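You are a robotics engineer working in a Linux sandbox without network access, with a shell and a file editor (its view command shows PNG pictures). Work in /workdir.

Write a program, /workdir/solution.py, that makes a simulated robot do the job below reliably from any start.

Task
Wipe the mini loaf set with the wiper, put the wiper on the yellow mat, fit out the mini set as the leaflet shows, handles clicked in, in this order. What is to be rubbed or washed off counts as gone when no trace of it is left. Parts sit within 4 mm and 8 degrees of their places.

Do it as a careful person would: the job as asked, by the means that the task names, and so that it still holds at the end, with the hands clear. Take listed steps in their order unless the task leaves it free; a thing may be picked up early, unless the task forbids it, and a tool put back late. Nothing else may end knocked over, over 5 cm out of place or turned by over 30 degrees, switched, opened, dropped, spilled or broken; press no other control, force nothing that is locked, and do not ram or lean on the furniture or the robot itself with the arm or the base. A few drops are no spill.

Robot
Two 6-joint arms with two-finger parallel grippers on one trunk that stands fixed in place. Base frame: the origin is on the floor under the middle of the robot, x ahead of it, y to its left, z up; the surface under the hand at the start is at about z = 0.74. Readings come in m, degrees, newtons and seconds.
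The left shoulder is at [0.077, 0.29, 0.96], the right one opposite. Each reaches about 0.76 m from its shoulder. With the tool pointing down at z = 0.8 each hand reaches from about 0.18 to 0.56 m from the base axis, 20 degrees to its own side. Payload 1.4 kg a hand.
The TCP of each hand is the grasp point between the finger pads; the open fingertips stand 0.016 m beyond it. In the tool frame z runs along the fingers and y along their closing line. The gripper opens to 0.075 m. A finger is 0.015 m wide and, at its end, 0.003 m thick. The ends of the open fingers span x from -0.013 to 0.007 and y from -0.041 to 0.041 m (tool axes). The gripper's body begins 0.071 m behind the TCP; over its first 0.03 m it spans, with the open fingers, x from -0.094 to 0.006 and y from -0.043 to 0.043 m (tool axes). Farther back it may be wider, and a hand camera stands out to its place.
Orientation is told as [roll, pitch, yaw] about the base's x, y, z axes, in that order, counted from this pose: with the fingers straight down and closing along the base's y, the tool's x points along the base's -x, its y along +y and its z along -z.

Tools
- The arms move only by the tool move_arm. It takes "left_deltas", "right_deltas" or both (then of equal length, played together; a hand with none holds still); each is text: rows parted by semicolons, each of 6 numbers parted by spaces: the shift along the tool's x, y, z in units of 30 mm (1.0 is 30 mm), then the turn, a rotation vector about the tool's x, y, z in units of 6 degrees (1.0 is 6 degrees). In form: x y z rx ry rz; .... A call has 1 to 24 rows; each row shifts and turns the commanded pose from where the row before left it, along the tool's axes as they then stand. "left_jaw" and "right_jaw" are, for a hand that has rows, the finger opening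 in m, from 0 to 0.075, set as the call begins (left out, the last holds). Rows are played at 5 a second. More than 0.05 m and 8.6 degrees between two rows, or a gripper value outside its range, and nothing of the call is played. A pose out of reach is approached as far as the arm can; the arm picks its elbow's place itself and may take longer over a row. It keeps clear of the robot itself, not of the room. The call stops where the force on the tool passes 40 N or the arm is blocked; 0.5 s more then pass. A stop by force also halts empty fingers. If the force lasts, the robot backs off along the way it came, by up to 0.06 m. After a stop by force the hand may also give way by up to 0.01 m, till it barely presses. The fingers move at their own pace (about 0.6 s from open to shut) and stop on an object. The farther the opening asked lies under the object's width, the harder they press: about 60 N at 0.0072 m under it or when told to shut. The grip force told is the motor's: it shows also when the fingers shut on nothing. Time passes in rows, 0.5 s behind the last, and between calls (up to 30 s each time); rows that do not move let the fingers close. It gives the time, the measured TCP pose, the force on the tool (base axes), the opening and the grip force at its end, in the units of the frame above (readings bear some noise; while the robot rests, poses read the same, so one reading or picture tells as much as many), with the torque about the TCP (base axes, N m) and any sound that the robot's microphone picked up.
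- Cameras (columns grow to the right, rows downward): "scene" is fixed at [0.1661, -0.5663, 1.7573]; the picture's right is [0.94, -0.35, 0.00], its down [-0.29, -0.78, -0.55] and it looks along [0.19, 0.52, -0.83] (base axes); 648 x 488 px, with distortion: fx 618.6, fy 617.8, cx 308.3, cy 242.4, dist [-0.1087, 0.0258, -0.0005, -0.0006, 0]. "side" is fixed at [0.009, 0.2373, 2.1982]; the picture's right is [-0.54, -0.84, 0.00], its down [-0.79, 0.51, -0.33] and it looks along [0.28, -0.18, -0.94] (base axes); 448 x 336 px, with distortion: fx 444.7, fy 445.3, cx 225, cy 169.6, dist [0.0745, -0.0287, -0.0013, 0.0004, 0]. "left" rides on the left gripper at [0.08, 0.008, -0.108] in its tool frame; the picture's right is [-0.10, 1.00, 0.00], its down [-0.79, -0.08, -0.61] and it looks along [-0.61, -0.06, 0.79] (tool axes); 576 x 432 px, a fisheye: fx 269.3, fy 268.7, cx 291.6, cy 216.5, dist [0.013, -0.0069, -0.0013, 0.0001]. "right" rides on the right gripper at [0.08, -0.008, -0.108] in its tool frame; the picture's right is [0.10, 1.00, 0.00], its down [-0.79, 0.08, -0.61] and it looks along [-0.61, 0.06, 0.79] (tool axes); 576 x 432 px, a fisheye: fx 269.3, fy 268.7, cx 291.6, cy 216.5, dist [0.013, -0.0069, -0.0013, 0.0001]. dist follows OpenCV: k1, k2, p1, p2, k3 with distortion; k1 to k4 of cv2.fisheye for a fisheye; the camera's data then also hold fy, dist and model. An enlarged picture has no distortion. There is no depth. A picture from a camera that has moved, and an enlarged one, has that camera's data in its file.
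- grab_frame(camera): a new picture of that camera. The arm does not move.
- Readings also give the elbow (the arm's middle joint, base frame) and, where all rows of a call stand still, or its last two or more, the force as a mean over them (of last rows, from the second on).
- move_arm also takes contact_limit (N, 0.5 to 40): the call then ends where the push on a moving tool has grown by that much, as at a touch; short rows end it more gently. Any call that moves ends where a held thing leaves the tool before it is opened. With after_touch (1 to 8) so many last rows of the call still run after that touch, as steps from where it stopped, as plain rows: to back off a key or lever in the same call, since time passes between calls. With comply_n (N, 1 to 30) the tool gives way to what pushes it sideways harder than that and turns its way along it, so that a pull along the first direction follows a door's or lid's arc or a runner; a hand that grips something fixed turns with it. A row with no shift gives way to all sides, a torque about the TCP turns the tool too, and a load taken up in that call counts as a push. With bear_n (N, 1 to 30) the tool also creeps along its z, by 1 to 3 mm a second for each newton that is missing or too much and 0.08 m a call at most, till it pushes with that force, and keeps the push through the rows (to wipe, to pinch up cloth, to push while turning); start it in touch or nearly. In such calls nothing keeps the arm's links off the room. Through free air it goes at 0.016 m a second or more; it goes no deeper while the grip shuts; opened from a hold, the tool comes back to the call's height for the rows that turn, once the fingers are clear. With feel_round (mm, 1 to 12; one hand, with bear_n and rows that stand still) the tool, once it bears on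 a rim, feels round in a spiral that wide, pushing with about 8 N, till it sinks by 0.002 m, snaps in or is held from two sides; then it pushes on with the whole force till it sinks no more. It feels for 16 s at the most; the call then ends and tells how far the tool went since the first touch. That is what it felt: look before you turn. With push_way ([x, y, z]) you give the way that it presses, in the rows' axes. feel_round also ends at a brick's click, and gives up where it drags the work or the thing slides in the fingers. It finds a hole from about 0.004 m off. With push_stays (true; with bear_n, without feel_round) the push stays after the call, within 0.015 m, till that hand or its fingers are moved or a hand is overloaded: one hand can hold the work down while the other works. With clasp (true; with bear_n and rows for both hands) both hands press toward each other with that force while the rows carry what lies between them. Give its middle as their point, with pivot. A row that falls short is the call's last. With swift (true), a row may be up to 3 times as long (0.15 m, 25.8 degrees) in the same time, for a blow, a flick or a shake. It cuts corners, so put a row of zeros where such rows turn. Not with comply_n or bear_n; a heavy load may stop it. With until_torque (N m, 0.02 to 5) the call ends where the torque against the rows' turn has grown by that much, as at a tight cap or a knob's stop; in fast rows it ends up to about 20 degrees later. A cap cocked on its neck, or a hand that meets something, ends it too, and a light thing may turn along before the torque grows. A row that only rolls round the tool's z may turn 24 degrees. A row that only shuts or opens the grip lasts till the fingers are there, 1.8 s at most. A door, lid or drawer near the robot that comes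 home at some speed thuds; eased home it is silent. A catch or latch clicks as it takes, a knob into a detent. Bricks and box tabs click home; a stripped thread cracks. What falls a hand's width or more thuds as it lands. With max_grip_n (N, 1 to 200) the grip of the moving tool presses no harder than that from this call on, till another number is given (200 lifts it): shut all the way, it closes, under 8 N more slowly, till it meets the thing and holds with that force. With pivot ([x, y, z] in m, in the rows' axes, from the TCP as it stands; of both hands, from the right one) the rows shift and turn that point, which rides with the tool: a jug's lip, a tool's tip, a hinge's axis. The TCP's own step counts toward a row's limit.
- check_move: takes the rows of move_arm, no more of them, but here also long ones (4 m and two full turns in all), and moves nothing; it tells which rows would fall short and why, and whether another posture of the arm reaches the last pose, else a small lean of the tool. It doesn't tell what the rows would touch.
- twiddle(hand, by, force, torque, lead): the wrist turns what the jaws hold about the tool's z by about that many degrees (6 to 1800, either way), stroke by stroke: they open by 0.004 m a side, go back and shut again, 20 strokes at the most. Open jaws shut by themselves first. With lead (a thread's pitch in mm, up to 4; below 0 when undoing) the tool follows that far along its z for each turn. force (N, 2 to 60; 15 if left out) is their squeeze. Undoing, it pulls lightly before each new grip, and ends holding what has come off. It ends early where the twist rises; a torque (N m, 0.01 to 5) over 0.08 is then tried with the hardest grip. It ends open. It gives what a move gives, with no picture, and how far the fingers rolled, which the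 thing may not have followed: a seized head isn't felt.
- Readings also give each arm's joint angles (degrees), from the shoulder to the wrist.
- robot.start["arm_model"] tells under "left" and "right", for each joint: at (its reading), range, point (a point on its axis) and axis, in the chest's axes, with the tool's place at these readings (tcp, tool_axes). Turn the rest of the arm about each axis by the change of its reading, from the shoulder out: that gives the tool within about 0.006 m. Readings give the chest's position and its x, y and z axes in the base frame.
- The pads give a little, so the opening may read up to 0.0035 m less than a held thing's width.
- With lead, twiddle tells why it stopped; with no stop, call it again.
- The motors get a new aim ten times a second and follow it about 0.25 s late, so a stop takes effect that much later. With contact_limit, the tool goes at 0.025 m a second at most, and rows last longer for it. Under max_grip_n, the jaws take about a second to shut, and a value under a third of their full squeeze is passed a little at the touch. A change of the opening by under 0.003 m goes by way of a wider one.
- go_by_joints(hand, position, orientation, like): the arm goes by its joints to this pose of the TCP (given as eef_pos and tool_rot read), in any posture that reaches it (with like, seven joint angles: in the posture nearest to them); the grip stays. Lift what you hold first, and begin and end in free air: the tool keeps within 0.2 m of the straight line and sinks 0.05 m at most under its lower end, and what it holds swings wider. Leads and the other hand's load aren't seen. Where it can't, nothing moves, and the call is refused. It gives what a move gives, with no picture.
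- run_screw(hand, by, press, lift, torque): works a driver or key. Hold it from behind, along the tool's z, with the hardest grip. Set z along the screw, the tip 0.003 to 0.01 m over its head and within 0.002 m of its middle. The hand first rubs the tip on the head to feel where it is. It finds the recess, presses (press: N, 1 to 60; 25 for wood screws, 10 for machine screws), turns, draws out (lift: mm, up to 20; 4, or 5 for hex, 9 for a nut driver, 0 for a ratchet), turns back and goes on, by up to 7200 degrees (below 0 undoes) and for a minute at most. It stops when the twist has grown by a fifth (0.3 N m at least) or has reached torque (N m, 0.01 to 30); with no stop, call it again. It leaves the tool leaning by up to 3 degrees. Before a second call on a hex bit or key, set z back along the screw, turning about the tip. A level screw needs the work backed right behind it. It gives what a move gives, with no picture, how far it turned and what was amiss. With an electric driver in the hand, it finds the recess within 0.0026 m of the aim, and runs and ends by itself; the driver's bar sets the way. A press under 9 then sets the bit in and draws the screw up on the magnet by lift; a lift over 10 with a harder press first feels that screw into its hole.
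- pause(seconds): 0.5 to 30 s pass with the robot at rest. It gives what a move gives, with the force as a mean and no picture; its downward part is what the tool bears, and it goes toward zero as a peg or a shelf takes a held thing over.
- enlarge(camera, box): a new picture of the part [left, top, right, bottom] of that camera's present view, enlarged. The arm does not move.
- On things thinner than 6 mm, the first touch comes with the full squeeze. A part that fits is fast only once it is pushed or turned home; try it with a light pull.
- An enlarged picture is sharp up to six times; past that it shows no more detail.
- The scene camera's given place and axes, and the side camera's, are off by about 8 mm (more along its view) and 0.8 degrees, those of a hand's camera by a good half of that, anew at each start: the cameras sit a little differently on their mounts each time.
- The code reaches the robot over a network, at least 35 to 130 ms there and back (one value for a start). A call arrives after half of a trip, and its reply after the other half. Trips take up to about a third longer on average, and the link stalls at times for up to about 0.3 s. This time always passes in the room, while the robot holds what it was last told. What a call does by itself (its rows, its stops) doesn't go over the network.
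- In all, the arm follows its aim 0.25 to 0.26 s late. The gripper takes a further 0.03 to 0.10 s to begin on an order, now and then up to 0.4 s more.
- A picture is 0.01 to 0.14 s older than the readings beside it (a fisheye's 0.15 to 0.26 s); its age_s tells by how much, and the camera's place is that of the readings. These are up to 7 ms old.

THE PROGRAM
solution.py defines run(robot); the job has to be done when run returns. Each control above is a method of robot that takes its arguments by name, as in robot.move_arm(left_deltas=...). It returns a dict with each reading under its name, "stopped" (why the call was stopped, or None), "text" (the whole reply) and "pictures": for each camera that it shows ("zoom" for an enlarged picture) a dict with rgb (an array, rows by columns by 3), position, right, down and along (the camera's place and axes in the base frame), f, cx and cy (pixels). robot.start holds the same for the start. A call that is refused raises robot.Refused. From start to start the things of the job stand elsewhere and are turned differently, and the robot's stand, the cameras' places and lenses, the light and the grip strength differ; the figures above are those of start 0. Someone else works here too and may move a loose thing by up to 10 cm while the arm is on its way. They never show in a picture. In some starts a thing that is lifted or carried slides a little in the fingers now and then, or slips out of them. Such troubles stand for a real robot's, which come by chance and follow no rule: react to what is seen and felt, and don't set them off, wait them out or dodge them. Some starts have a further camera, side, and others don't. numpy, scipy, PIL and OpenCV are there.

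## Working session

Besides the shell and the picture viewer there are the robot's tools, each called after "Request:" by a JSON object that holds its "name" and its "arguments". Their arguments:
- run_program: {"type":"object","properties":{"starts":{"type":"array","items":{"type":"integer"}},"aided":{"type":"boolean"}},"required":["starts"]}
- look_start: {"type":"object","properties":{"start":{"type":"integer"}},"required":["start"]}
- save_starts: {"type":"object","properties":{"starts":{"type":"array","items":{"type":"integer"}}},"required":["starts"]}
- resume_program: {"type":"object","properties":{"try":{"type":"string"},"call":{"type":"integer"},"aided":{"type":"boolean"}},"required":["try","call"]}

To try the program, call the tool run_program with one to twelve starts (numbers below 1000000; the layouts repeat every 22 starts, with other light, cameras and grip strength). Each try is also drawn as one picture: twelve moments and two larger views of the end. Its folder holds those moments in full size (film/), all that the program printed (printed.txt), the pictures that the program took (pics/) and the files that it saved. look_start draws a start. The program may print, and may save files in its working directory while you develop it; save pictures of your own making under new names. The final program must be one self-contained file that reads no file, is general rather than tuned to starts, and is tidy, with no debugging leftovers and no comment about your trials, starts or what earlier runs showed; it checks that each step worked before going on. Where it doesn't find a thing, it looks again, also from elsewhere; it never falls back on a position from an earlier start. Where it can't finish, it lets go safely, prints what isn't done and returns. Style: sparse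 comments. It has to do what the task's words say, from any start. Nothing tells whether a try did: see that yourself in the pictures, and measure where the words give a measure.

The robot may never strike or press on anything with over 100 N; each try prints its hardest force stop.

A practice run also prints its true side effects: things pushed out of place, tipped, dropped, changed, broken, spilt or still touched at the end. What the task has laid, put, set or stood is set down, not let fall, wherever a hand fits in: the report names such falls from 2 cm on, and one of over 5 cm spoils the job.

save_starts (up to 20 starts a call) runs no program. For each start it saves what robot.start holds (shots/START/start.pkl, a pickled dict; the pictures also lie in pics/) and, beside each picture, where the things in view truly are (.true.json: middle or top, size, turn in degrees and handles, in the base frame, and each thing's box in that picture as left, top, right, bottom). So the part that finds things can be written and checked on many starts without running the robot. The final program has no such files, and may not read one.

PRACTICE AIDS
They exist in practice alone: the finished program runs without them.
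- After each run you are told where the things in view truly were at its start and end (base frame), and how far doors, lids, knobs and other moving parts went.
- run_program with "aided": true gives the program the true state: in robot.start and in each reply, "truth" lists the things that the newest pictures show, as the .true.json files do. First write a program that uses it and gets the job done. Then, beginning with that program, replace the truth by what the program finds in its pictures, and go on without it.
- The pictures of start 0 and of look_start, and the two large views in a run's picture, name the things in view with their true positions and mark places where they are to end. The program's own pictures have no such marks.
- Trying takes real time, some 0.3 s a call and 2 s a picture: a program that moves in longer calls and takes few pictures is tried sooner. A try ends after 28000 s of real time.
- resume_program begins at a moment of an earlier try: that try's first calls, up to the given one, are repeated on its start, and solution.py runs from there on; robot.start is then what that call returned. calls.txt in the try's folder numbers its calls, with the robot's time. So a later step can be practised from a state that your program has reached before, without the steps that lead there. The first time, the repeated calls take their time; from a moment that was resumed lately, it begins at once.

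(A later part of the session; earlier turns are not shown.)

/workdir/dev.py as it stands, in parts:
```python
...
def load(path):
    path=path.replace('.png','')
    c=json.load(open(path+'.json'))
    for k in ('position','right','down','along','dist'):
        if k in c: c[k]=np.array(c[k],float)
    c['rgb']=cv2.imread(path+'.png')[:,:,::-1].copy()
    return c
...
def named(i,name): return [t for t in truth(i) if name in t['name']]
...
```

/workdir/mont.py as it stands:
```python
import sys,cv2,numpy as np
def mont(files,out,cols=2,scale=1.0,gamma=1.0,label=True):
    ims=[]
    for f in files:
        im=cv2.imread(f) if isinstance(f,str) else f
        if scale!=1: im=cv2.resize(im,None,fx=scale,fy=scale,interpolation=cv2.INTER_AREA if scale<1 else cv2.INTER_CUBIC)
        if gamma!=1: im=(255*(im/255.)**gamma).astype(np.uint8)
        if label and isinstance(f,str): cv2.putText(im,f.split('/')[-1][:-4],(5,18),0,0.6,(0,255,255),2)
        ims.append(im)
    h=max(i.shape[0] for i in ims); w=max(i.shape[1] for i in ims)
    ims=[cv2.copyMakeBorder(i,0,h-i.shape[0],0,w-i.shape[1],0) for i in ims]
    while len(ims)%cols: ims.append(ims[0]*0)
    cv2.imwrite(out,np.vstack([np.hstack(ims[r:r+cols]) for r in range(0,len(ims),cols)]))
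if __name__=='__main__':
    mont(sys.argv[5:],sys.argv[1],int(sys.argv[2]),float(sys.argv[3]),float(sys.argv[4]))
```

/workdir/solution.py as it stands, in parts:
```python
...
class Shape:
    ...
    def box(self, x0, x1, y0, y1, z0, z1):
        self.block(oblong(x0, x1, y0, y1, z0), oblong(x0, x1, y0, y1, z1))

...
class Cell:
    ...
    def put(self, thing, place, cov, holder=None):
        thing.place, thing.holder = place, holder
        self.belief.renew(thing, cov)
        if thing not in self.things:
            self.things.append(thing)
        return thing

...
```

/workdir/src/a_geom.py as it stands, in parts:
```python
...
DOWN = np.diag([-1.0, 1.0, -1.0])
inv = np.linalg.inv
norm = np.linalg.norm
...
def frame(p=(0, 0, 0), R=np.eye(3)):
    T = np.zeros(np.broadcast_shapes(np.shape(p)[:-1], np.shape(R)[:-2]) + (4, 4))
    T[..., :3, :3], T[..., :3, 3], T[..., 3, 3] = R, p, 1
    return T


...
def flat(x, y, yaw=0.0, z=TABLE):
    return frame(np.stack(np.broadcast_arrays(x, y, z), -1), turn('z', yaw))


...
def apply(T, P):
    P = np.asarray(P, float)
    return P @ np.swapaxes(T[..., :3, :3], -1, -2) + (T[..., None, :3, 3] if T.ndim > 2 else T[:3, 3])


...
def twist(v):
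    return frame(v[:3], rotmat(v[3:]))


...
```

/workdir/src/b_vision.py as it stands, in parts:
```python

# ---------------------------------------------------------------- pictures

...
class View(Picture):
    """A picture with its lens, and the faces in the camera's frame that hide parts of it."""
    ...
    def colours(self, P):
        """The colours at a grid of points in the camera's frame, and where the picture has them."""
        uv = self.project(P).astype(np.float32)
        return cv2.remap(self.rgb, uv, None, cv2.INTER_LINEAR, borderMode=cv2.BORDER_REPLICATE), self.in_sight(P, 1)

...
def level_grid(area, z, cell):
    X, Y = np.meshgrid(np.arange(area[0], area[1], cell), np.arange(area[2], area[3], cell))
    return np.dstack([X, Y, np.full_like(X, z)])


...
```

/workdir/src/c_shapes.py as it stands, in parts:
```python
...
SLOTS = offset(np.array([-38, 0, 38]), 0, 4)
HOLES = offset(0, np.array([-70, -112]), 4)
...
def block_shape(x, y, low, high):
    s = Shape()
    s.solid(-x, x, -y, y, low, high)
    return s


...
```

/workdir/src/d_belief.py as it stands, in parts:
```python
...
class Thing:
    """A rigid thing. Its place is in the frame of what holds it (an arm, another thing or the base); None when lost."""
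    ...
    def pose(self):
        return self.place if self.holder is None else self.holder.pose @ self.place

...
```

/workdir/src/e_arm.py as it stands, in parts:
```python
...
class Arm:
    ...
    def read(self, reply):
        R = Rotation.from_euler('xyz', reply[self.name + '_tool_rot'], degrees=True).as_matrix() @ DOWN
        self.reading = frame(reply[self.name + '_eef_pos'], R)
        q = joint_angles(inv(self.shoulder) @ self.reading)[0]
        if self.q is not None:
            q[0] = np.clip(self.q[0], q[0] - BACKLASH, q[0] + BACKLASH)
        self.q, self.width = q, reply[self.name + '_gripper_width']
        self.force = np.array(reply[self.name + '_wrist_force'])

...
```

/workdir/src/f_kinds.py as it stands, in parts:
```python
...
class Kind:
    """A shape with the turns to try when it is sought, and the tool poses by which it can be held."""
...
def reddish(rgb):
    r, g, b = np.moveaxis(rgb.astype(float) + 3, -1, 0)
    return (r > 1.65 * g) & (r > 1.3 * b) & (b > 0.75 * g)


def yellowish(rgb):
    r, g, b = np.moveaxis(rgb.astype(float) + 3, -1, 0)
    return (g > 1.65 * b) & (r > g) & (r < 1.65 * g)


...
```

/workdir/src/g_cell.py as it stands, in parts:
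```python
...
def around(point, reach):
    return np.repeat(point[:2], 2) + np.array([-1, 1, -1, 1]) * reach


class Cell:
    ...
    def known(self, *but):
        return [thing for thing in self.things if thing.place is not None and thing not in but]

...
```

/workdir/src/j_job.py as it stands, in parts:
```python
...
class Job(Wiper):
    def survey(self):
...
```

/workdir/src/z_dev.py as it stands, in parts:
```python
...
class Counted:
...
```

```bash
cd /workdir && cat src/i_wipe.py src/j_job.py src/z_dev.py
```

```text
# ---------------------------------------------------------------- wiping

TINS = (PITCH, 0.0, -PITCH)
LANES = [(0, 0), (1, 0), (0, 0), (-1, 0), (-1, 1), (0, 1), (1, 1), (1, 0), (1, -1), (0, -1), (-1, -1), (-1, 0), (0, 0)]


class Wiper(Hands):

    def strokes(self, arm, tin):
        """Tool poses with the fingertips on the middle, the sides and the corners of a tin's floor, and their cost."""
        yaw, lean, roll, share = grid((-20, -10, 0, 10, 20), np.arange(0, 37, 4), np.arange(-18, 19, 3), (1, 0.88, 0.75))
        room, poses, total = self.room(), {}, 0.0
        for i, j in set(LANES):
            x, y = 60 * i * share, 18 * j * share
            T = self.set.pose @ tips(x, tin + y, TIN_Z + 7, yaw, lean, roll)
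            cost = (room.strain(arm, T, 0.003, -3) + 40 * (1 - share) + (yaw / 15) ** 2
                    + ((lean - 18 - 15 * i) / 10) ** 2 + ((roll - 9 * j) / 8) ** 2)
            best = cost.argmin()
            poses[i, j], total = raised(T[best], -7), total + cost[best]
        return poses, total

    def reaching(self, points, opening, leans=(8, 18, 28, 36, 43, 49), arms=None):
        """For each arm, the best pose with the fingertips at one of the points, whose order is their merit."""
        i, yaw, lean = grid(np.arange(len(points)), np.arange(-90, 91, 15), leans)
        T = tips(*np.transpose(points)[:, i] / MM, yaw, lean)
        room, found = self.room(self.mat), {}
        for arm in arms or self.arms:
            cost = sum(room.strain(arm, raised(T, z), opening) for z in (6, 60)) / 2
            cost += (yaw / 45) ** 2 + ((lean - 15) / 20) ** 2 + norm(points[i] - points[0], axis=1) / 0.008
            found[arm] = cost.min(), T[cost.argmin()]
        return found

    def find_cloth(self):
        for view, _ in self.lookouts():
            cells = self.cloth_cells(view)
            if cells is not None:
                return cells
        raise Stuck('the wiper is not to be seen')

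    def pinch_spots(self, cells):
        """Points of the cloth, from its middle outward, on what it lies on."""
        middle = cells.mean(0)
        spots = middle + np.transpose(grid(*[np.array([0, -12, 12, -24, 24]) * MM] * 2, [0]))
        spots[:, 2] = TABLE + 4 * MM
        return spots

    def take_cloth(self, arm):
        """Pinches the cloth up by its middle; False where that is out of this arm's reach."""
        cells = self.find_cloth()
        for _ in range(4):
            cost, pose = self.reaching(self.pinch_spots(cells), CLOTH.opening, arms=[arm])[arm]
            note('pinch', arm.name, cost, cells.mean(0) * 1000, len(cells), pose[:3, 3] * 1000, yaw_of(pose @ HALF_TURN), 180 - tilt_of(pose))  # dev
            if not np.isfinite(cost):
                return False
            self.travel(arm, raised(pose, 75), 0.075)
            view = self.picture(arm)
            self.see(view, self.set)
            near = self.cloth_cells(view)
            note('cloth near', None if near is None else (near.mean(0) * 1000, len(near)), view=view)  # dev
            if near is not None and norm(near.mean(0) - cells.mean(0)) < 0.025:
                arm.line(raised(pose, 10), jaw=CLOTH.opening)
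                arm.line(raised(pose, -8), step=6, free=False)
                arm.send([arm.command] * 4, 0)
                arm.line(raised(pose, 30), raised(pose, 110))
                note('pinched', arm.width)  # dev
                if arm.width > 0.4 * CLOTH.thickness:
                    self.put(self.cloth, np.eye(4), ON_TABLE, arm)
                    return True
            cells = self.find_cloth()
        raise Stuck('the wiper cannot be taken up')

    def lay_cloth(self, arm, shift=(0, 0, 0)):
        """Lays the cloth on the mat, as near to a point shifted from its middle as the arm gets."""
        spots = self.mat.pose[:3, 3] + shift + np.transpose(grid(*[np.array([0, -12, 12, -24, 24, -36, 36]) * MM] * 2, [0.016]))
        pose = self.reaching(spots, CLOTH.opening, arms=[arm])[arm][1]
        note('lay', arm.name, pose[:3, 3] * 1000, yaw_of(pose @ HALF_TURN), 180 - tilt_of(pose))  # dev
        self.travel(arm, raised(pose, 90))
        arm.line(pose)
        self.check(arm)
        arm.send([arm.command] * 3, CLOTH.opening)
        self.lose(self.cloth)
        arm.line(raised(pose, 80), jaw=0.075)

    def scrub(self, arm, tin):
        poses = self.strokes(arm, tin)[0]
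        self.travel(arm, raised(poses[0, 0], 115))
        arm.line(raised(poses[0, 0], 4))
        for way in (1, -1):
            goals = [raised(offset(*self.set.pose[:3, :2] @ [7 * i, 9 * j * way]) @ poses[i, j * way], -9) for i, j in LANES]
            for goal in goals:  # dev
                arm.line(goal, step=12, free=False)  # dev
                note('   wipe', (apply(inv(self.set.pose) @ goal, [0, 0, 0.016]) / MM - [0, tin, TIN_Z]).round(), (apply(inv(self.set.pose) @ arm.pose, [0, 0, 0.016]) / MM - [0, tin, TIN_Z]).round(), arm.force, arm.width)  # dev
            self.check(arm)
        arm.line(raised(poses[0, 0], 30), raised(poses[0, 0], 125))
        self.doubt(self.set, spread([1.2, 1.2, 0], [0, 0, 0.3]))
        self.check(arm)

    def overlook(self, tin):
        """Brings a hand's camera to where it sees all of a tin's floor."""
        x, y, z, yaw, lean = grid((-85, -50, 0), (-40, -20, 0, 20, 40), (170, 200, 230), np.arange(-90, 91, 15), (-5, 3, 10))
        R = tips(0, 0, 0, yaw, lean)[:, :3, :3]
        floor = apply(self.set.pose, np.transpose(grid(np.linspace(-TIN_X, TIN_X, 7), (tin - TIN_Y, tin, tin + TIN_Y), [TIN_Z])) * MM)
        found = []
        for arm in self.arms:
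            T = self.set.pose @ offset(x, tin + y, z, R) @ frame(-arm.eye[:3, 3])
            P = apply(inv(T @ arm.eye), floor)
            lost = ~arm.lens.in_sight(P, 12) | hidden(P.reshape(-1, 3), apply(inv(arm.eye), gripper_faces(0.075))).reshape(len(T), -1)
            cost = self.room().strain(arm, T, 0.075, 10) + 3 * lost.sum(1) + (y / 30) ** 2 + (x / 70) ** 2 + arm.parked
            found.append((cost.min(), arm, T[cost.argmin()]))
        cost, arm, pose = min(found, key=lambda entry: entry[0])
        note('overlook', tin, arm.name, cost, yaw_of(pose @ HALF_TURN))  # dev
        self.travel(arm, pose, 0.075)
        view = self.picture(arm)
        self.see_fingers(view)
        self.see(view, self.set)
        return self.picture(arm, floor)

    def stained(self, tin):
        view = self.overlook(tin)
        points = apply(self.set.pose, level_grid(np.array([-76, 76, tin - 33, tin + 33]) * MM, TIN_Z * MM, 0.25 * MM))
        rgb = view.colours(apply(inv(view.eye.camera), points))[0]
        cv2.imwrite('tin%03d_%d.png' % (DEV['calls'], tin), rgb[::-1, :, ::-1])  # dev
        return False

    def wipe(self):
        dirty = TINS
        for tin in TINS:  # dev
            self.stained(tin)  # dev
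        for _ in range(3):
            costs = {tin: {arm: self.strokes(arm, tin)[1] for arm in self.arms} for tin in dirty}
            note('stroke costs', [[round(float(c), 1) for c in costs[tin].values()] for tin in dirty])  # dev
            share = {arm: [tin for tin in dirty if min(self.arms, key=costs[tin].get) is arm] for arm in self.arms}
            for arm in (self.right, self.left):
                if share[arm]:
                    if not self.take_cloth(arm):
                        raise Stuck('cloth out of reach')
                    for tin in share[arm]:
                        self.scrub(arm, tin)
                    far = arm is self.right and share[self.left] and self.mat.pose[1, 3] < -0.24
                    self.lay_cloth(arm, (-0.025, 0.04, 0) if far else (0, 0, 0))
            dirty = [tin for tin in dirty if self.stained(tin)]
            if not dirty:
                return


# ---------------------------------------------------------------- fitting out

FLOOR_Z, LID_Z, HANDLE_DEPTH = TIN_Z + 6, 50.0, 22.0
IN_SET = spread([1, 1, 0.5], [0.5, 0.5, 1])


def both_ways(T):
    return np.array([T, T @ HALF_TURN])


def rises(*mm):
    return offset(z=np.array(mm))


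class Job(Wiper):

    def survey(self):
        self.park(*self.arms)
        things = [self.set, *self.floors, self.rack, *self.lids]
        if not self.find(things):
            missing = {thing.name for thing in things if thing.place is None} or {'mat'}
            raise Stuck('not found: ' + ', '.join(missing))
        for thing, place in zip(self.dividers + self.handles, np.r_[SLOTS, HOLES]):
            self.put(thing, place, spread([1, 1.5, 0.3], [0.3, 2, 1] if thing.kind is DIVIDER else [3, 0.3, 1]), self.rack)
        for arm in self.arms:
            middle = self.set.pose[1, 3] / 2
            for x, y, z, yaw, lean, jaw in ((0.4, 0.12, 0.92, -15, 10, 0.075), (0.48, 0.04, 0.88, -80, 25, 0.03)):
                self.travel(arm, tool([x, middle + y * arm.side, z], yaw * arm.side, lean), jaw)
                view = self.picture(arm)
                self.see_fingers(view)
                for thing in (self.set, *self.floors):
                    self.see(view, thing)
        corners = np.concatenate([apply(thing.pose, thing.shape.corners()).reshape(-1, 3) for thing in (self.mat, *things[1:])])
        self.bounds = ConvexHull(corners[:, :2]).equations

    def seated(self, route, mm=3.0, deg=4.0):
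        """Looks whether a thing that was let go sits at its place."""
        thing = route.thing
        for doubt in (spread(1, 1), spread(5, 6)):
            self.doubt(thing, doubt)
            if self.look(route.arm, thing):
                note('seated?', thing.name, mmdeg(inv(route.pose) @ thing.place))  # dev
                return bool(np.all(np.less(gap(route.pose, thing.place), (mm, deg))))
        note('seated? not seen', thing.name)  # dev
        return True

    def seat_floor(self, route):
        arm = route.arm
        self.travel(arm, route.at(z=62))
        self.look_held(arm)
        arm.line(route.at(z=25), step=12)
        note('floor', route.miss(), arm.force)  # dev
        arm.line(route.at(z=8), step=8)
        note('floor', route.miss(), arm.force)  # dev
        arm.line(route.at(z=-3), step=5, free=False)
        note('floor', route.miss(), arm.force)  # dev
        self.check(arm)
        self.release(route, IN_SET)
        return self.seated(route)

    def seat_divider(self, route):
        arm = route.arm
        self.travel(arm, route.at(z=53))
        self.look_held(arm)
        for z in (32, 25, 20, 12):
            arm.line(route.at(z=z), step=10)
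            note('divider', z, route.miss(), arm.force)  # dev
        arm.line(route.at(z=-3), step=5, free=False)
        note('divider', route.miss(), arm.force)  # dev
        self.check(arm)
        self.release(route, IN_SET)
        return self.seated(route, 3.5, 7)

    def slide_lid(self, route):
        arm = route.arm
        self.travel(arm, route.at(x=-172, z=18))
        self.look_held(arm)
        arm.reach(route.at(x=-172, z=4), 1.5)
        self.look_held(arm)
        for x, z in ((-172, 4), (-154, 3.5), (-154, -3), (-130, -3), (-90, -1), (-40, 0), (6, 0)):
            arm.line(route.at(x=x, z=z), step=10, free=x < -154 or z > 0)
            note('lid', x, z, route.miss(), arm.force, arm.heard.count('click'))  # dev
            if z == -3:  # dev
                self.doubt(route.thing, spread(0.5, 0.5)); self.look(arm, route.thing)  # dev
                note('lid seen', mmdeg(inv(route.pose) @ inv(self.set.pose) @ route.thing.pose))  # dev
                snap(self, 'lid', cube(apply(route.thing.pose, [0.07, 0, 0.005]), 0.05))  # dev
        self.check(arm)
        self.release(route, IN_SET)
        self.doubt(self.set, spread([1.2, 1.2, 0], [0, 0, 0.3]))
        return self.seated(route)

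    def click_handle(self, route):
        arm = route.arm
        self.travel(arm, route.at(z=HANDLE_DEPTH + 25))
        self.look_held(arm)
        for attempt in range(4):
            arm.reach(route.at(z=HANDLE_DEPTH + 10), 1.5, 2)
            tips_ = apply(route.thing.pose, [[-0.04, 0, 0.03], [0.04, 0, 0.03], [-0.04, 0, -0.015], [0.04, 0, -0.015]])
            view = self.picture(arm, tips_)
            self.see(view, route.thing), self.see(view, self.set)
            snap(self, 'sockets', tips_)  # dev
            for z in (6, 3, 0, -3, -7):
                arm.line(route.at(z=HANDLE_DEPTH + z), step=6, free=z >= 0)
                note('handle', z, route.miss() - [0, 0, HANDLE_DEPTH], arm.force)  # dev
                if z == 0:  # dev
                    snap(self, 'sockets', tips_); snap(self, 'sockets', tips_[2:3], arm)  # dev
            miss = route.miss()
            if miss[2] < HANDLE_DEPTH - 2 and norm(miss[:2]) < 3:
                break
        for z in (10, 5, 0, -5, -10, -15, -20, -30, -40):
            arm.line(route.at(z=z), step=6, free=False)
            note('handle press', z, route.miss(), arm.force)  # dev
            if 'click' in arm.heard:
                break
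        snap(self, 'pressed', tips_)  # dev
        arm.line(arm.pose, free=False)
        self.release(route, spread([1, 1, 5], 1))
        return self.seated(route, 30)

    def fit(self, things, goal, insert, stands=()):
        """Brings one of the things to the goal, by way of a stand where no grip does it in one."""
        things = [thing for thing in things if not thing.done]
        for _ in range(8):
            try:
                routes = [self.plan(thing, goal) for thing in things]
                if min(route.cost for route in routes) > 6:
                    routes = [self.plan(thing, goal, stands or [self.table_stands(thing)]) for thing in things]
                route = min(routes, key=lambda route: route.cost)
                note_route(route, routes, goal)  # dev
                if not np.isfinite(route.cost):
                    raise Stuck('no way to bring a ' + things[0].name)
                if not self.pick(route):
                    continue
                things = [route.thing]
                if route.place.holder is None:
                    self.set_down(route)
                elif insert(route) and route.place is goal:
                    route.thing.done = True
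                    return
            except Astray as astray:
                near = astray.thing.pose[:3, 3]
                self.lose(astray.thing)
                if not self.find([astray.thing], near):
                    raise Stuck('a %s is lost' % astray.thing.name)
        raise Stuck('a %s does not go to its place' % things[0].name)

    def fit_floors(self):
        for tin in TINS:
            self.fit(self.floors, Place(self.set, both_ways(offset(0, tin, TIN_Z)), rises(0, 25, 62)), self.seat_floor)

    def fit_dividers(self):
        slots = [Place(self.set, both_ways(offset(0, tin, FLOOR_Z)), rises(0, 22, 53), SLANTS) for tin in TINS]
        for i, slot in enumerate(slots):
            self.fit(self.dividers, slot, self.seat_divider, slots[i + 1:])

    def fit_lids(self):
        for tin in TINS:
            way = offset(np.array([0, 0, -85, -172]), 0, np.array([48, 0, 0, 18]))
            self.fit(self.lids, Place(self.set, offset(0, tin, LID_Z)[None], way), self.slide_lid)

    def fit_handles(self):
        ends = [Place(self.set, both_ways(offset(0, y, SOCKET_Z - HANDLE_DEPTH)), rises(0, 22, 48)) for y in (SOCKET_Y, -SOCKET_Y)]
        for end in ends:
            self.fit(self.handles, end, self.click_handle)


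# ---------------------------------------------------------------- development only
import pickle, time, os, sys
np.set_printoptions(precision=2, suppress=True, linewidth=170)
DEV = dict(calls=0, n=0, clock=0.0)
LOG = open('log.txt', 'a') if not os.environ.get('OFFLINE') else sys.stdout


def mmdeg(T):
    v = untwist(T)
    return np.r_[v[:3] * 1000, np.degrees(v[3:])]


def note(*a, view=None, items=()):
    if view is not None:
        DEV['n'] += 1
        im = (255 * (view.rgb[:, :, ::-1] / 255.) ** 0.7).astype(np.uint8)
        k = 2 if view.fisheye else 1
        im = cv2.resize(im, None, fx=k, fy=k, interpolation=cv2.INTER_CUBIC)
        for shape, T, cover in items:
            uv, n, J, seen = view.samples(shape, T, cover)
            for p in ((uv[seen] + 0.5) * k - 0.5):
                cv2.circle(im, (int(p[0] * 8), int(p[1] * 8)), 8, (0, 0, 255), -1, cv2.LINE_AA, 3)
        cv2.imwrite('v%03d_%d.jpg' % (DEV['calls'], DEV['n']), im)
        a = a + ('[v%03d_%d]' % (DEV['calls'], DEV['n']),)
    print('%d %.0fs' % (DEV['calls'], DEV['clock']), *a, file=LOG, flush=True)


class Counted:
    def __init__(self, robot):
        self.inner, self.start, self.Refused = robot, robot.start, robot.Refused
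        self.truth = robot.start.get('truth')

    def __getattr__(self, name):
        if name.startswith('__'):

        def call(**kw):
            DEV['calls'] += 1
            r = getattr(self.inner, name)(**kw)
            DEV['clock'] = r.get('clock', DEV['clock'])
            self.truth = r.get('truth') or self.truth
            extra = [l for l in r['text'].split('\n') if l and not l.startswith(('clock', 'left_', 'right_', 'chest', 'left joints', 'right joints'))]
            if extra and name not in ('grab_frame', 'enlarge'):
                note('TEXT', extra)
            return r
        return call


def freeze(obj):
    """Plain data for the program's objects, so that a later version of the classes can take them up."""
    import io
    class P(pickle.Pickler):
        def persistent_id(self, o):
            if isinstance(o, Counted):
                return 'robot'
            if isinstance(o, Kind) and o.name != 'mat':
                return 'class ' + [k for k, v in globals().items() if v is o][0]
            if isinstance(o, type) and globals().get(o.__name__) is o and o.__module__ == Shape.__module__:
                return 'class ' + o.__name__
    f = io.BytesIO()
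    P(f, 2).dump(obj)
    return f.getvalue()


def checkpoint(obj, tag=''):
    for a in obj.arms + obj.fixed:
        a.lens.grad = a.lens.maps = None
    open('ck%d.pkl' % DEV['calls'], 'wb').write(freeze((obj, dict(DEV))))
    note('CHECKPOINT', tag)


def restore(robot, path):
    class U(pickle.Unpickler):
        def persistent_load(self, pid):
            return robot if pid == 'robot' else globals()[pid[6:]]
    obj, dev = U(open('/workdir/runs/' + path, 'rb')).load()
    DEV.update(dev)
    for thing in obj.things:
        thing.shape = thing.kind.shape
    return obj


def snap(cell, tag, points=None, eye=None):
    v = cell.picture(eye or cell.fixed[0], points)
    note('snap', tag, view=v)
    return v


def cube(p, r):
    return np.array(p) + r * np.array([[a, b, c] for a in (-1, 1) for b in (-1, 1) for c in (-1, 1)])


MOVES = []


def log_move(arm, path, way, free):
    c = joint_angles(inv(arm.shoulder) @ arm.command)[0]
    MOVES.append((DEV['calls'], arm.side, len(path), free, arm.meant, path[-1], way, arm.bias, c, arm.q, arm.force))


def note_fit(cell, view, thing, shape, prior, fit, cover, good):
    if fit.count:
        sd = np.sqrt(np.diag(fit.cov))
        note('see' if good else 'NOSEE', view.eye.name, 'w' if view.fisheye else 'z', thing.name, 's %.2f t %.2f n %d off %.1f' % (fit.score, fit.tab, fit.count, fit.off),
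             mmdeg(inv(prior) @ fit.T).round(1), view=view, items=[(shape, fit.T, cover)])


def note_route(route, routes, goal):
    if route.arm is None:
        return note('ROUTE none')
    G = route.grip
    note('ROUTE', route.thing.name, route.arm.name, [round(float(r.cost), 1) for r in routes], 'direct' if route.place is goal else 'stand', 'from', route.thing.pose[:3, 3] * 1000, round(yaw_of(route.thing.pose)),
         'tip', apply(G, [0, 0, 0.016]) * 1000, 'dir', G[:3, 2], 'slant', round(tilt_of(route.start)), round(tilt_of(route.end)), 'to', route.pose[:3, 3] * 1000, round(yaw_of(route.pose)))


def note_truth(cell):
    names = {'loaf set': 'mini loaf set', 'false floor': 'pierced false floor', 'lid': 'mini sliding lid', 'divider': 'tin divider', 'handle': 'carrying handle', 'mat': 'yellow mat'}
    for thing in cell.known():
        ts = [t for t in (cell.robot.truth or []) if t['name'] == names.get(thing.name)]
        if ts:
            t = min(ts, key=lambda t: norm(np.array(t.get('centre', t.get('top')))[:2] - thing.pose[:2, 3]))
            note('truth', thing.name, (thing.pose[:2, 3] - np.array(t.get('centre', t.get('top')))[:2]) * 1000, round(wrap(yaw_of(thing.pose) - t['yaw'] - 90, 360 if thing.name == 'lid' else 180), 1))


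def staged(robot, stages, resume=None):
    import traceback
    robot = Counted(robot)
    job = restore(robot, resume) if resume else Job(robot)
    for stage in stages:
        try:
            t = time.time()
            (getattr(job, stage) if isinstance(stage, str) else lambda: stage(job))()
            checkpoint(job, stage)
        except Exception as e:
            traceback.print_exc(file=LOG)
            note('FAILED', stage, repr(e))
            checkpoint(job, 'failed')
            break
    pickle.dump(MOVES, open('moves.pkl', 'wb'))
    print('END', stage)
```

View /workdir/start0/pics/000_scene.png

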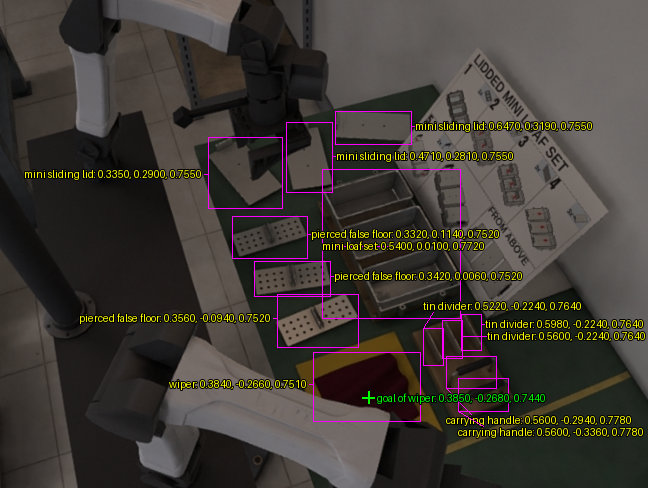

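```bash
cd /workdir && cat > fake.py <<'EOF'
from dev import *
class Fake:
    class Refused(Exception): pass
    def __init__(s,i):
        s.start=pickle.load(open(f'/workdir/shots/{i}/start.pkl','rb'))
        s.T={n:frame(s.start[n+'_eef_pos'],Rotation.from_euler('xyz',s.start[n+'_tool_rot'],degrees=True).as_matrix()@DOWN) for n in ('left','right')}
        s.w={'left':0.075,'right':0.075}; s.clock=0; s.thick=lambda n:0.002
    def reply(s,**k):
        r=dict(text='',stopped=None,clock=s.clock,pictures={})
        for n in s.T:
            r[n+'_eef_pos']=s.T[n][:3,3]; r[n+'_tool_rot']=Rotation.from_matrix(s.T[n][:3,:3]@DOWN).as_euler('xyz',degrees=True)
            r[n+'_gripper_width']=s.w[n]; r[n+'_wrist_force']=[0,0,0]
        r.update(k); return r
    def move_arm(s,**k):
        for n in s.T:
            if n+'_deltas' in k:
                rows=np.array([r.split() for r in k[n+'_deltas'].split(';')],float); assert len(rows)<=24
                for r in rows:
                    assert norm(r[:3])*0.03<=0.05 and norm(r[3:])*6<=8.6,r
                    s.T[n]=s.T[n]@twist(r*np.repeat([0.03,np.radians(6)],3))
                s.clock+=0.2*len(rows)+0.6
                if n+'_jaw' in k: s.w[n]=k[n+'_jaw'] or s.thick(n)
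        return s.reply()
    def go_by_joints(s,**k): return s.reply()
    def pause(s,seconds): s.clock+=seconds; return s.reply()
    def grab_frame(s,camera): return s.reply(pictures={camera:s.start['pictures'][camera]})
    def enlarge(s,camera,box):
        v=View(s.start['pictures'][camera]); c=v.c
        mid=np.array([box[0]+box[2],box[1]+box[3]])/2; h=(box[2]-box[0])/2; k=288/h
        z=dict(c); z.pop('dist',None); z.pop('model',None); z['f']=z['fy']=c['f']*k; z['cx']=288+(c['cx']-mid[0])*k; z['cy']=288+(c['cy']-mid[1])*k
        u,w=np.meshgrid(np.arange(576)+.5,np.arange(576)+.5)
        z['rgb']=v.colours(np.dstack([(u-z['cx'])/z['f'],(w-z['cy'])/z['f'],np.ones_like(u)]))[0]
        return s.reply(pictures={'zoom':z})
def ideal(i):
    """A job whose things stand at the truth and whose looks always succeed."""
    r=Fake(i); job=Job(Counted(r))
    P=lambda t:np.array(t.get('centre',t.get('top')))
    def T(t): return flat(*P(t)[:2],t['yaw']+90)
    job.put(job.set,T(named(i,'loaf set')[0]),ON_TABLE); sy=job.set.pose[1,3]
    job.put(job.rack,flat(0.56,sy-0.234),ON_TABLE)
    for th,t in zip(job.floors,named(i,'floor')): job.put(th,T(t),ON_TABLE)
    for th,t in zip(job.lids,named(i,'lid')): job.put(th,T(t),ON_TABLE)
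    for thing, place in zip(job.dividers + job.handles, np.r_[SLOTS, HOLES]): job.put(thing,place,ON_TABLE,job.rack)
    job.mat=Thing(Kind('mat',block_shape(105,95,0,4))); job.put(job.mat,flat(0.385,sy-0.278),ON_TABLE)
    corners = np.concatenate([apply(thing.pose, thing.shape.corners()).reshape(-1, 3) for thing in (job.mat, job.rack,*job.floors,*job.lids)])
    job.bounds = ConvexHull(corners[:, :2]).equations
    job.look=lambda *a:True; job.see=lambda *a:True; job.see_fingers=lambda *a:True
    job.cloth_cells=lambda *a:np.array([[0.385,sy-0.278,0.75]])
    def thick(n):
        a=job.left if n=='left' else job.right
        near=[t for t in job.known() if t.kind.thickness and t.kind is not CLOTH]
        t=min(near,key=lambda t:norm(apply(t.pose@t.kind.grips[0],[0,0,0])-a.pose[:3,3]))
        return t.kind.thickness if norm(apply(t.pose@t.kind.grips[0],[0,0,0])-a.pose[:3,3])<0.05 else 0.003
    r.thick=thick
    return job
EOF
mkdir -p tmp && cat > w/s1.py <<'EOF'
from fake import *
os.chdir('/workdir/tmp')
job=Job(Counted(Fake(int(sys.argv[1]))))
t=time.time()
job.survey()
print(time.time()-t)
EOF
./py w/s1.py 3 2>&1 | tail -50
```

```text
48 7s search side rack 0.12 [305.59  39.98] -1
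49 7s search side lid 0.28 [ 578.97 -180.71] 87
50 7s search side lid 0.26 [ 578.29 -224.47] -91
51 7s search side lid 0.28 [ 578.99 -180.78] 87
52 7s search side lid 0.16 [464.37 332.88] -84
53 7s search side lid 0.28 [575.75 318.2 ] -92
54 7s search side lid 0.22 [574.04 319.07] -93
55 7s search side lid 0.24 [ 396.1  -200.23] 1
55 7s mat side [0. 0.] [0. 0.] 0
55 7s travel right lifts [0] [ 388. -320.  900.]
58 11s NOSEE right w loaf set s 0.36 t 0.36 n 616 off 1.7 [34.2 10.9 28.   2.2 -3.1 -0.6] [v058_2]
58 11s travel right lifts [0] [ 388. -100.  900.]
61 14s NOSEE right w loaf set s 0.18 t 0.18 n 432 off 1.6 [-18.7  17.4  12.2   0.8  -0.5   1.9] [v061_3]
61 14s travel right lifts [0] [ 160. -525.  980.]
62 18s travel left lifts [0] [388. 120. 900.]
65 23s NOSEE left w loaf set s 0.21 t 0.21 n 565 off 2.3 [-13.9  -6.7 -26.9   2.3   3.4  -3.7] [v065_4]
66 23s search left lid 0.28 [311.63 -74.4 ] -22
67 23s search left lid 0.24 [356.51  -0.28] -21
68 23s search left lid 0.24 [358.44  -3.02] -23
69 23s search left lid 0.27 [382.35  65.43] 163
69 23s travel left lifts [0] [388. 340. 900.]
72 25s NOSEE left w loaf set s 0.30 t 0.30 n 496 off 3.0 [ 14.5  36.2 -12.2   0.5  -2.2   2.1] [v072_5]
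73 25s search left rack 0.27 [534.08 277.99] -2
74 25s search left rack 0.18 [538.01 339.27] -3
75 25s search left lid 0.25 [379.56 218.87] 0
76 25s search left lid 0.29 [398.66 218.3 ] -0
77 25s search left lid 0.30 [533.77 345.76] -92
78 25s search left lid 0.27 [404.68 342.44] -0
78 25s travel left lifts [0] [160. 525. 980.]
79 28s travel right lifts [0] [ 508. -320.  900.]
82 32s NOSEE right w loaf set s 0.31 t 0.31 n 481 off 2.8 [29.1 22.3 29.3 -0.3 -4.   0.8] [v082_6]
82 32s travel right lifts [0] [ 508. -100.  900.]
85 35s NOSEE right w loaf set s 0.16 t 0.16 n 571 off 1.5 [ 1.9  3.2 10.9 -0.7 -1.   2.3] [v085_7]
85 35s travel right lifts [0] [ 160. -525.  980.]
86 40s travel left lifts [0] [508. 120. 900.]
89 45s NOSEE left w loaf set s 0.16 t 0.16 n 675 off 2.1 [-24.8   1.6 -13.2  -0.9   2.8  -2.8] [v089_8]
89 45s travel left lifts [0] [508. 340. 900.]
92 48s NOSEE left w loaf set s 0.27 t 0.27 n 642 off 2.0 [22.  -4.3 11.8  0.8 -5.2 -2.8] [v092_9]
93 48s search left lid 0.21 [744.74 338.68] -3
94 48s search left lid 0.22 [744.86 338.63] -3
95 48s search left lid 0.19 [742.11 338.31] -3
96 48s search left lid 0.28 [508.17 284.98] -92
97 48s search left lid 0.19 [531.64 283.61] -90
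Traceback (most recent call last):
  File "/workdir/w/s1.py", line 5, in <module>
    job.survey()
    ~~~~~~~~~~^^
  File "/workdir/src/j_job.py", line 24, in survey
    raise Stuck('not found: ' + ', '.join(missing))
dev.Stuck: not found: false floor, lid, rack
```

```bash
cd /workdir && cat > w/s2.py <<'EOF'
from fake import *
out=[]
for i in range(22):
    r=Fake(i); v=View(r.start['pictures']['scene'])
    m=named(i,'mat'); 
    sy=named(i,'loaf set')[0]['centre'][1]
    pts=level_grid(around(np.array([0.385,sy-0.278]),0.16),0.744,0.002)
    rgb,sh=v.colours(apply(inv(v.told),pts))
    im=(255*(rgb/255.)**0.7).astype(np.uint8)
    mk=np.zeros_like(im); mk[yellowish(rgb)]=(255,255,0); mk[reddish(rgb)]=(255,0,0)
    out.append(np.hstack([im,mk])[:,:,::-1])
    f=rgb.reshape(-1,3).astype(float)+3
    y=f[(f[:,1]>1.35*f[:,2])&(f[:,0]>f[:,1])]; rd=f[(f[:,0]>1.5*f[:,1])&(f[:,2]>0.7*f[:,1])]
    print(i,len(y),np.median(y,0) if len(y) else '',len(rd),np.median(rd,0) if len(rd) else '')
out+= [np.zeros_like(out[0])]*2
cv2.imwrite('tmp/a.png',np.vstack([np.hstack(out[k:k+4]) for k in range(0,24,4)]))
EOF
./py w/s2.py
```

```text
0 5017 [73. 55. 22.] 2935 [32.  9. 12.]
1 5445 [111.  88.  36.] 3357 [49. 16. 21.]
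2 3000 [116.  97.  38.] 2774 [43. 15. 24.]
3 6792 [133. 100.  36.] 4661 [49. 15. 21.]
4 6587 [135. 112.  43.] 4447 [54. 18. 25.]
5 6859 [141. 114.  43.] 4610 [53. 17. 26.]
6 3081 [130. 104.  39.] 2678 [48. 16. 23.]
7 8555 [127. 101.  36.] 4746 [48. 15. 21.]
8 5347 [159. 124.  45.] 3792 [60. 20. 28.]
9 6870 [134. 107.  44.] 4019 [55. 18. 24.]
10 6289 [127. 102.  39.] 4248 [48. 16. 23.]
11 6518 [100.  80.  33.] 4131 [43. 13. 18.]
12 6377 [125.  96.  35.] 4234 [50. 15. 21.]
13 8750 [138. 109.  39.] 4916 [51. 16. 22.]
14 8345 [129.  97.  36.] 4662 [50. 15. 20.]
15 4153 [114.  91.  37.] 2868 [49. 16. 22.]
16 7992 [115.  90.  37.] 3939 [50. 15. 20.]
17 6724 [138.5 110.   40. ] 4617 [53. 18. 25.]
18 8644 [98. 79. 31.] 4300 [39. 11. 16.]
19 7690 [114.  91.  36.] 4203 [44. 13. 19.]
20 7620 [124.  99.  41.] 4151 [53. 17. 22.]
21 6329 [127. 101.  39.] 4307 [50. 16. 22.]Traceback (most recent call last):
  File "/workdir/w/s2.py", line 16, in <module>
    cv2.imwrite('tmp/a.png',np.vstack([np.hstack(out[k:k+4]) for k in range(0,24,4)]))
                                       ~~~~~~~~~^^^^^^^^^^^^
    return _nx.concatenate(arrs, 1, dtype=dtype, casting=casting)
           ~~~~~~~~~~~~~~~^^^^^^^^^^^^^^^^^^^^^^^^^^^^^^^^^^^^^^^
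ValueError: all the input array dimensions except for the concatenation axis must match exactly, but along dimension 0, the array at index 0 has size 161 and the array at index 1 has size 160
```

View /workdir/tmp/a.png

```text
The path /workdir/tmp/a.png does not exist. Please provide a valid path.
```

```bash
cd /workdir && sed -i 's/out.append(np.hstack(\[im,mk\])\[:,:,::-1\])/out.append(np.hstack([im[:160,:160],mk[:160,:160]])[:,:,::-1])/' w/s2.py && ./py w/s2.py >/dev/null
```

```text
(no output)
```

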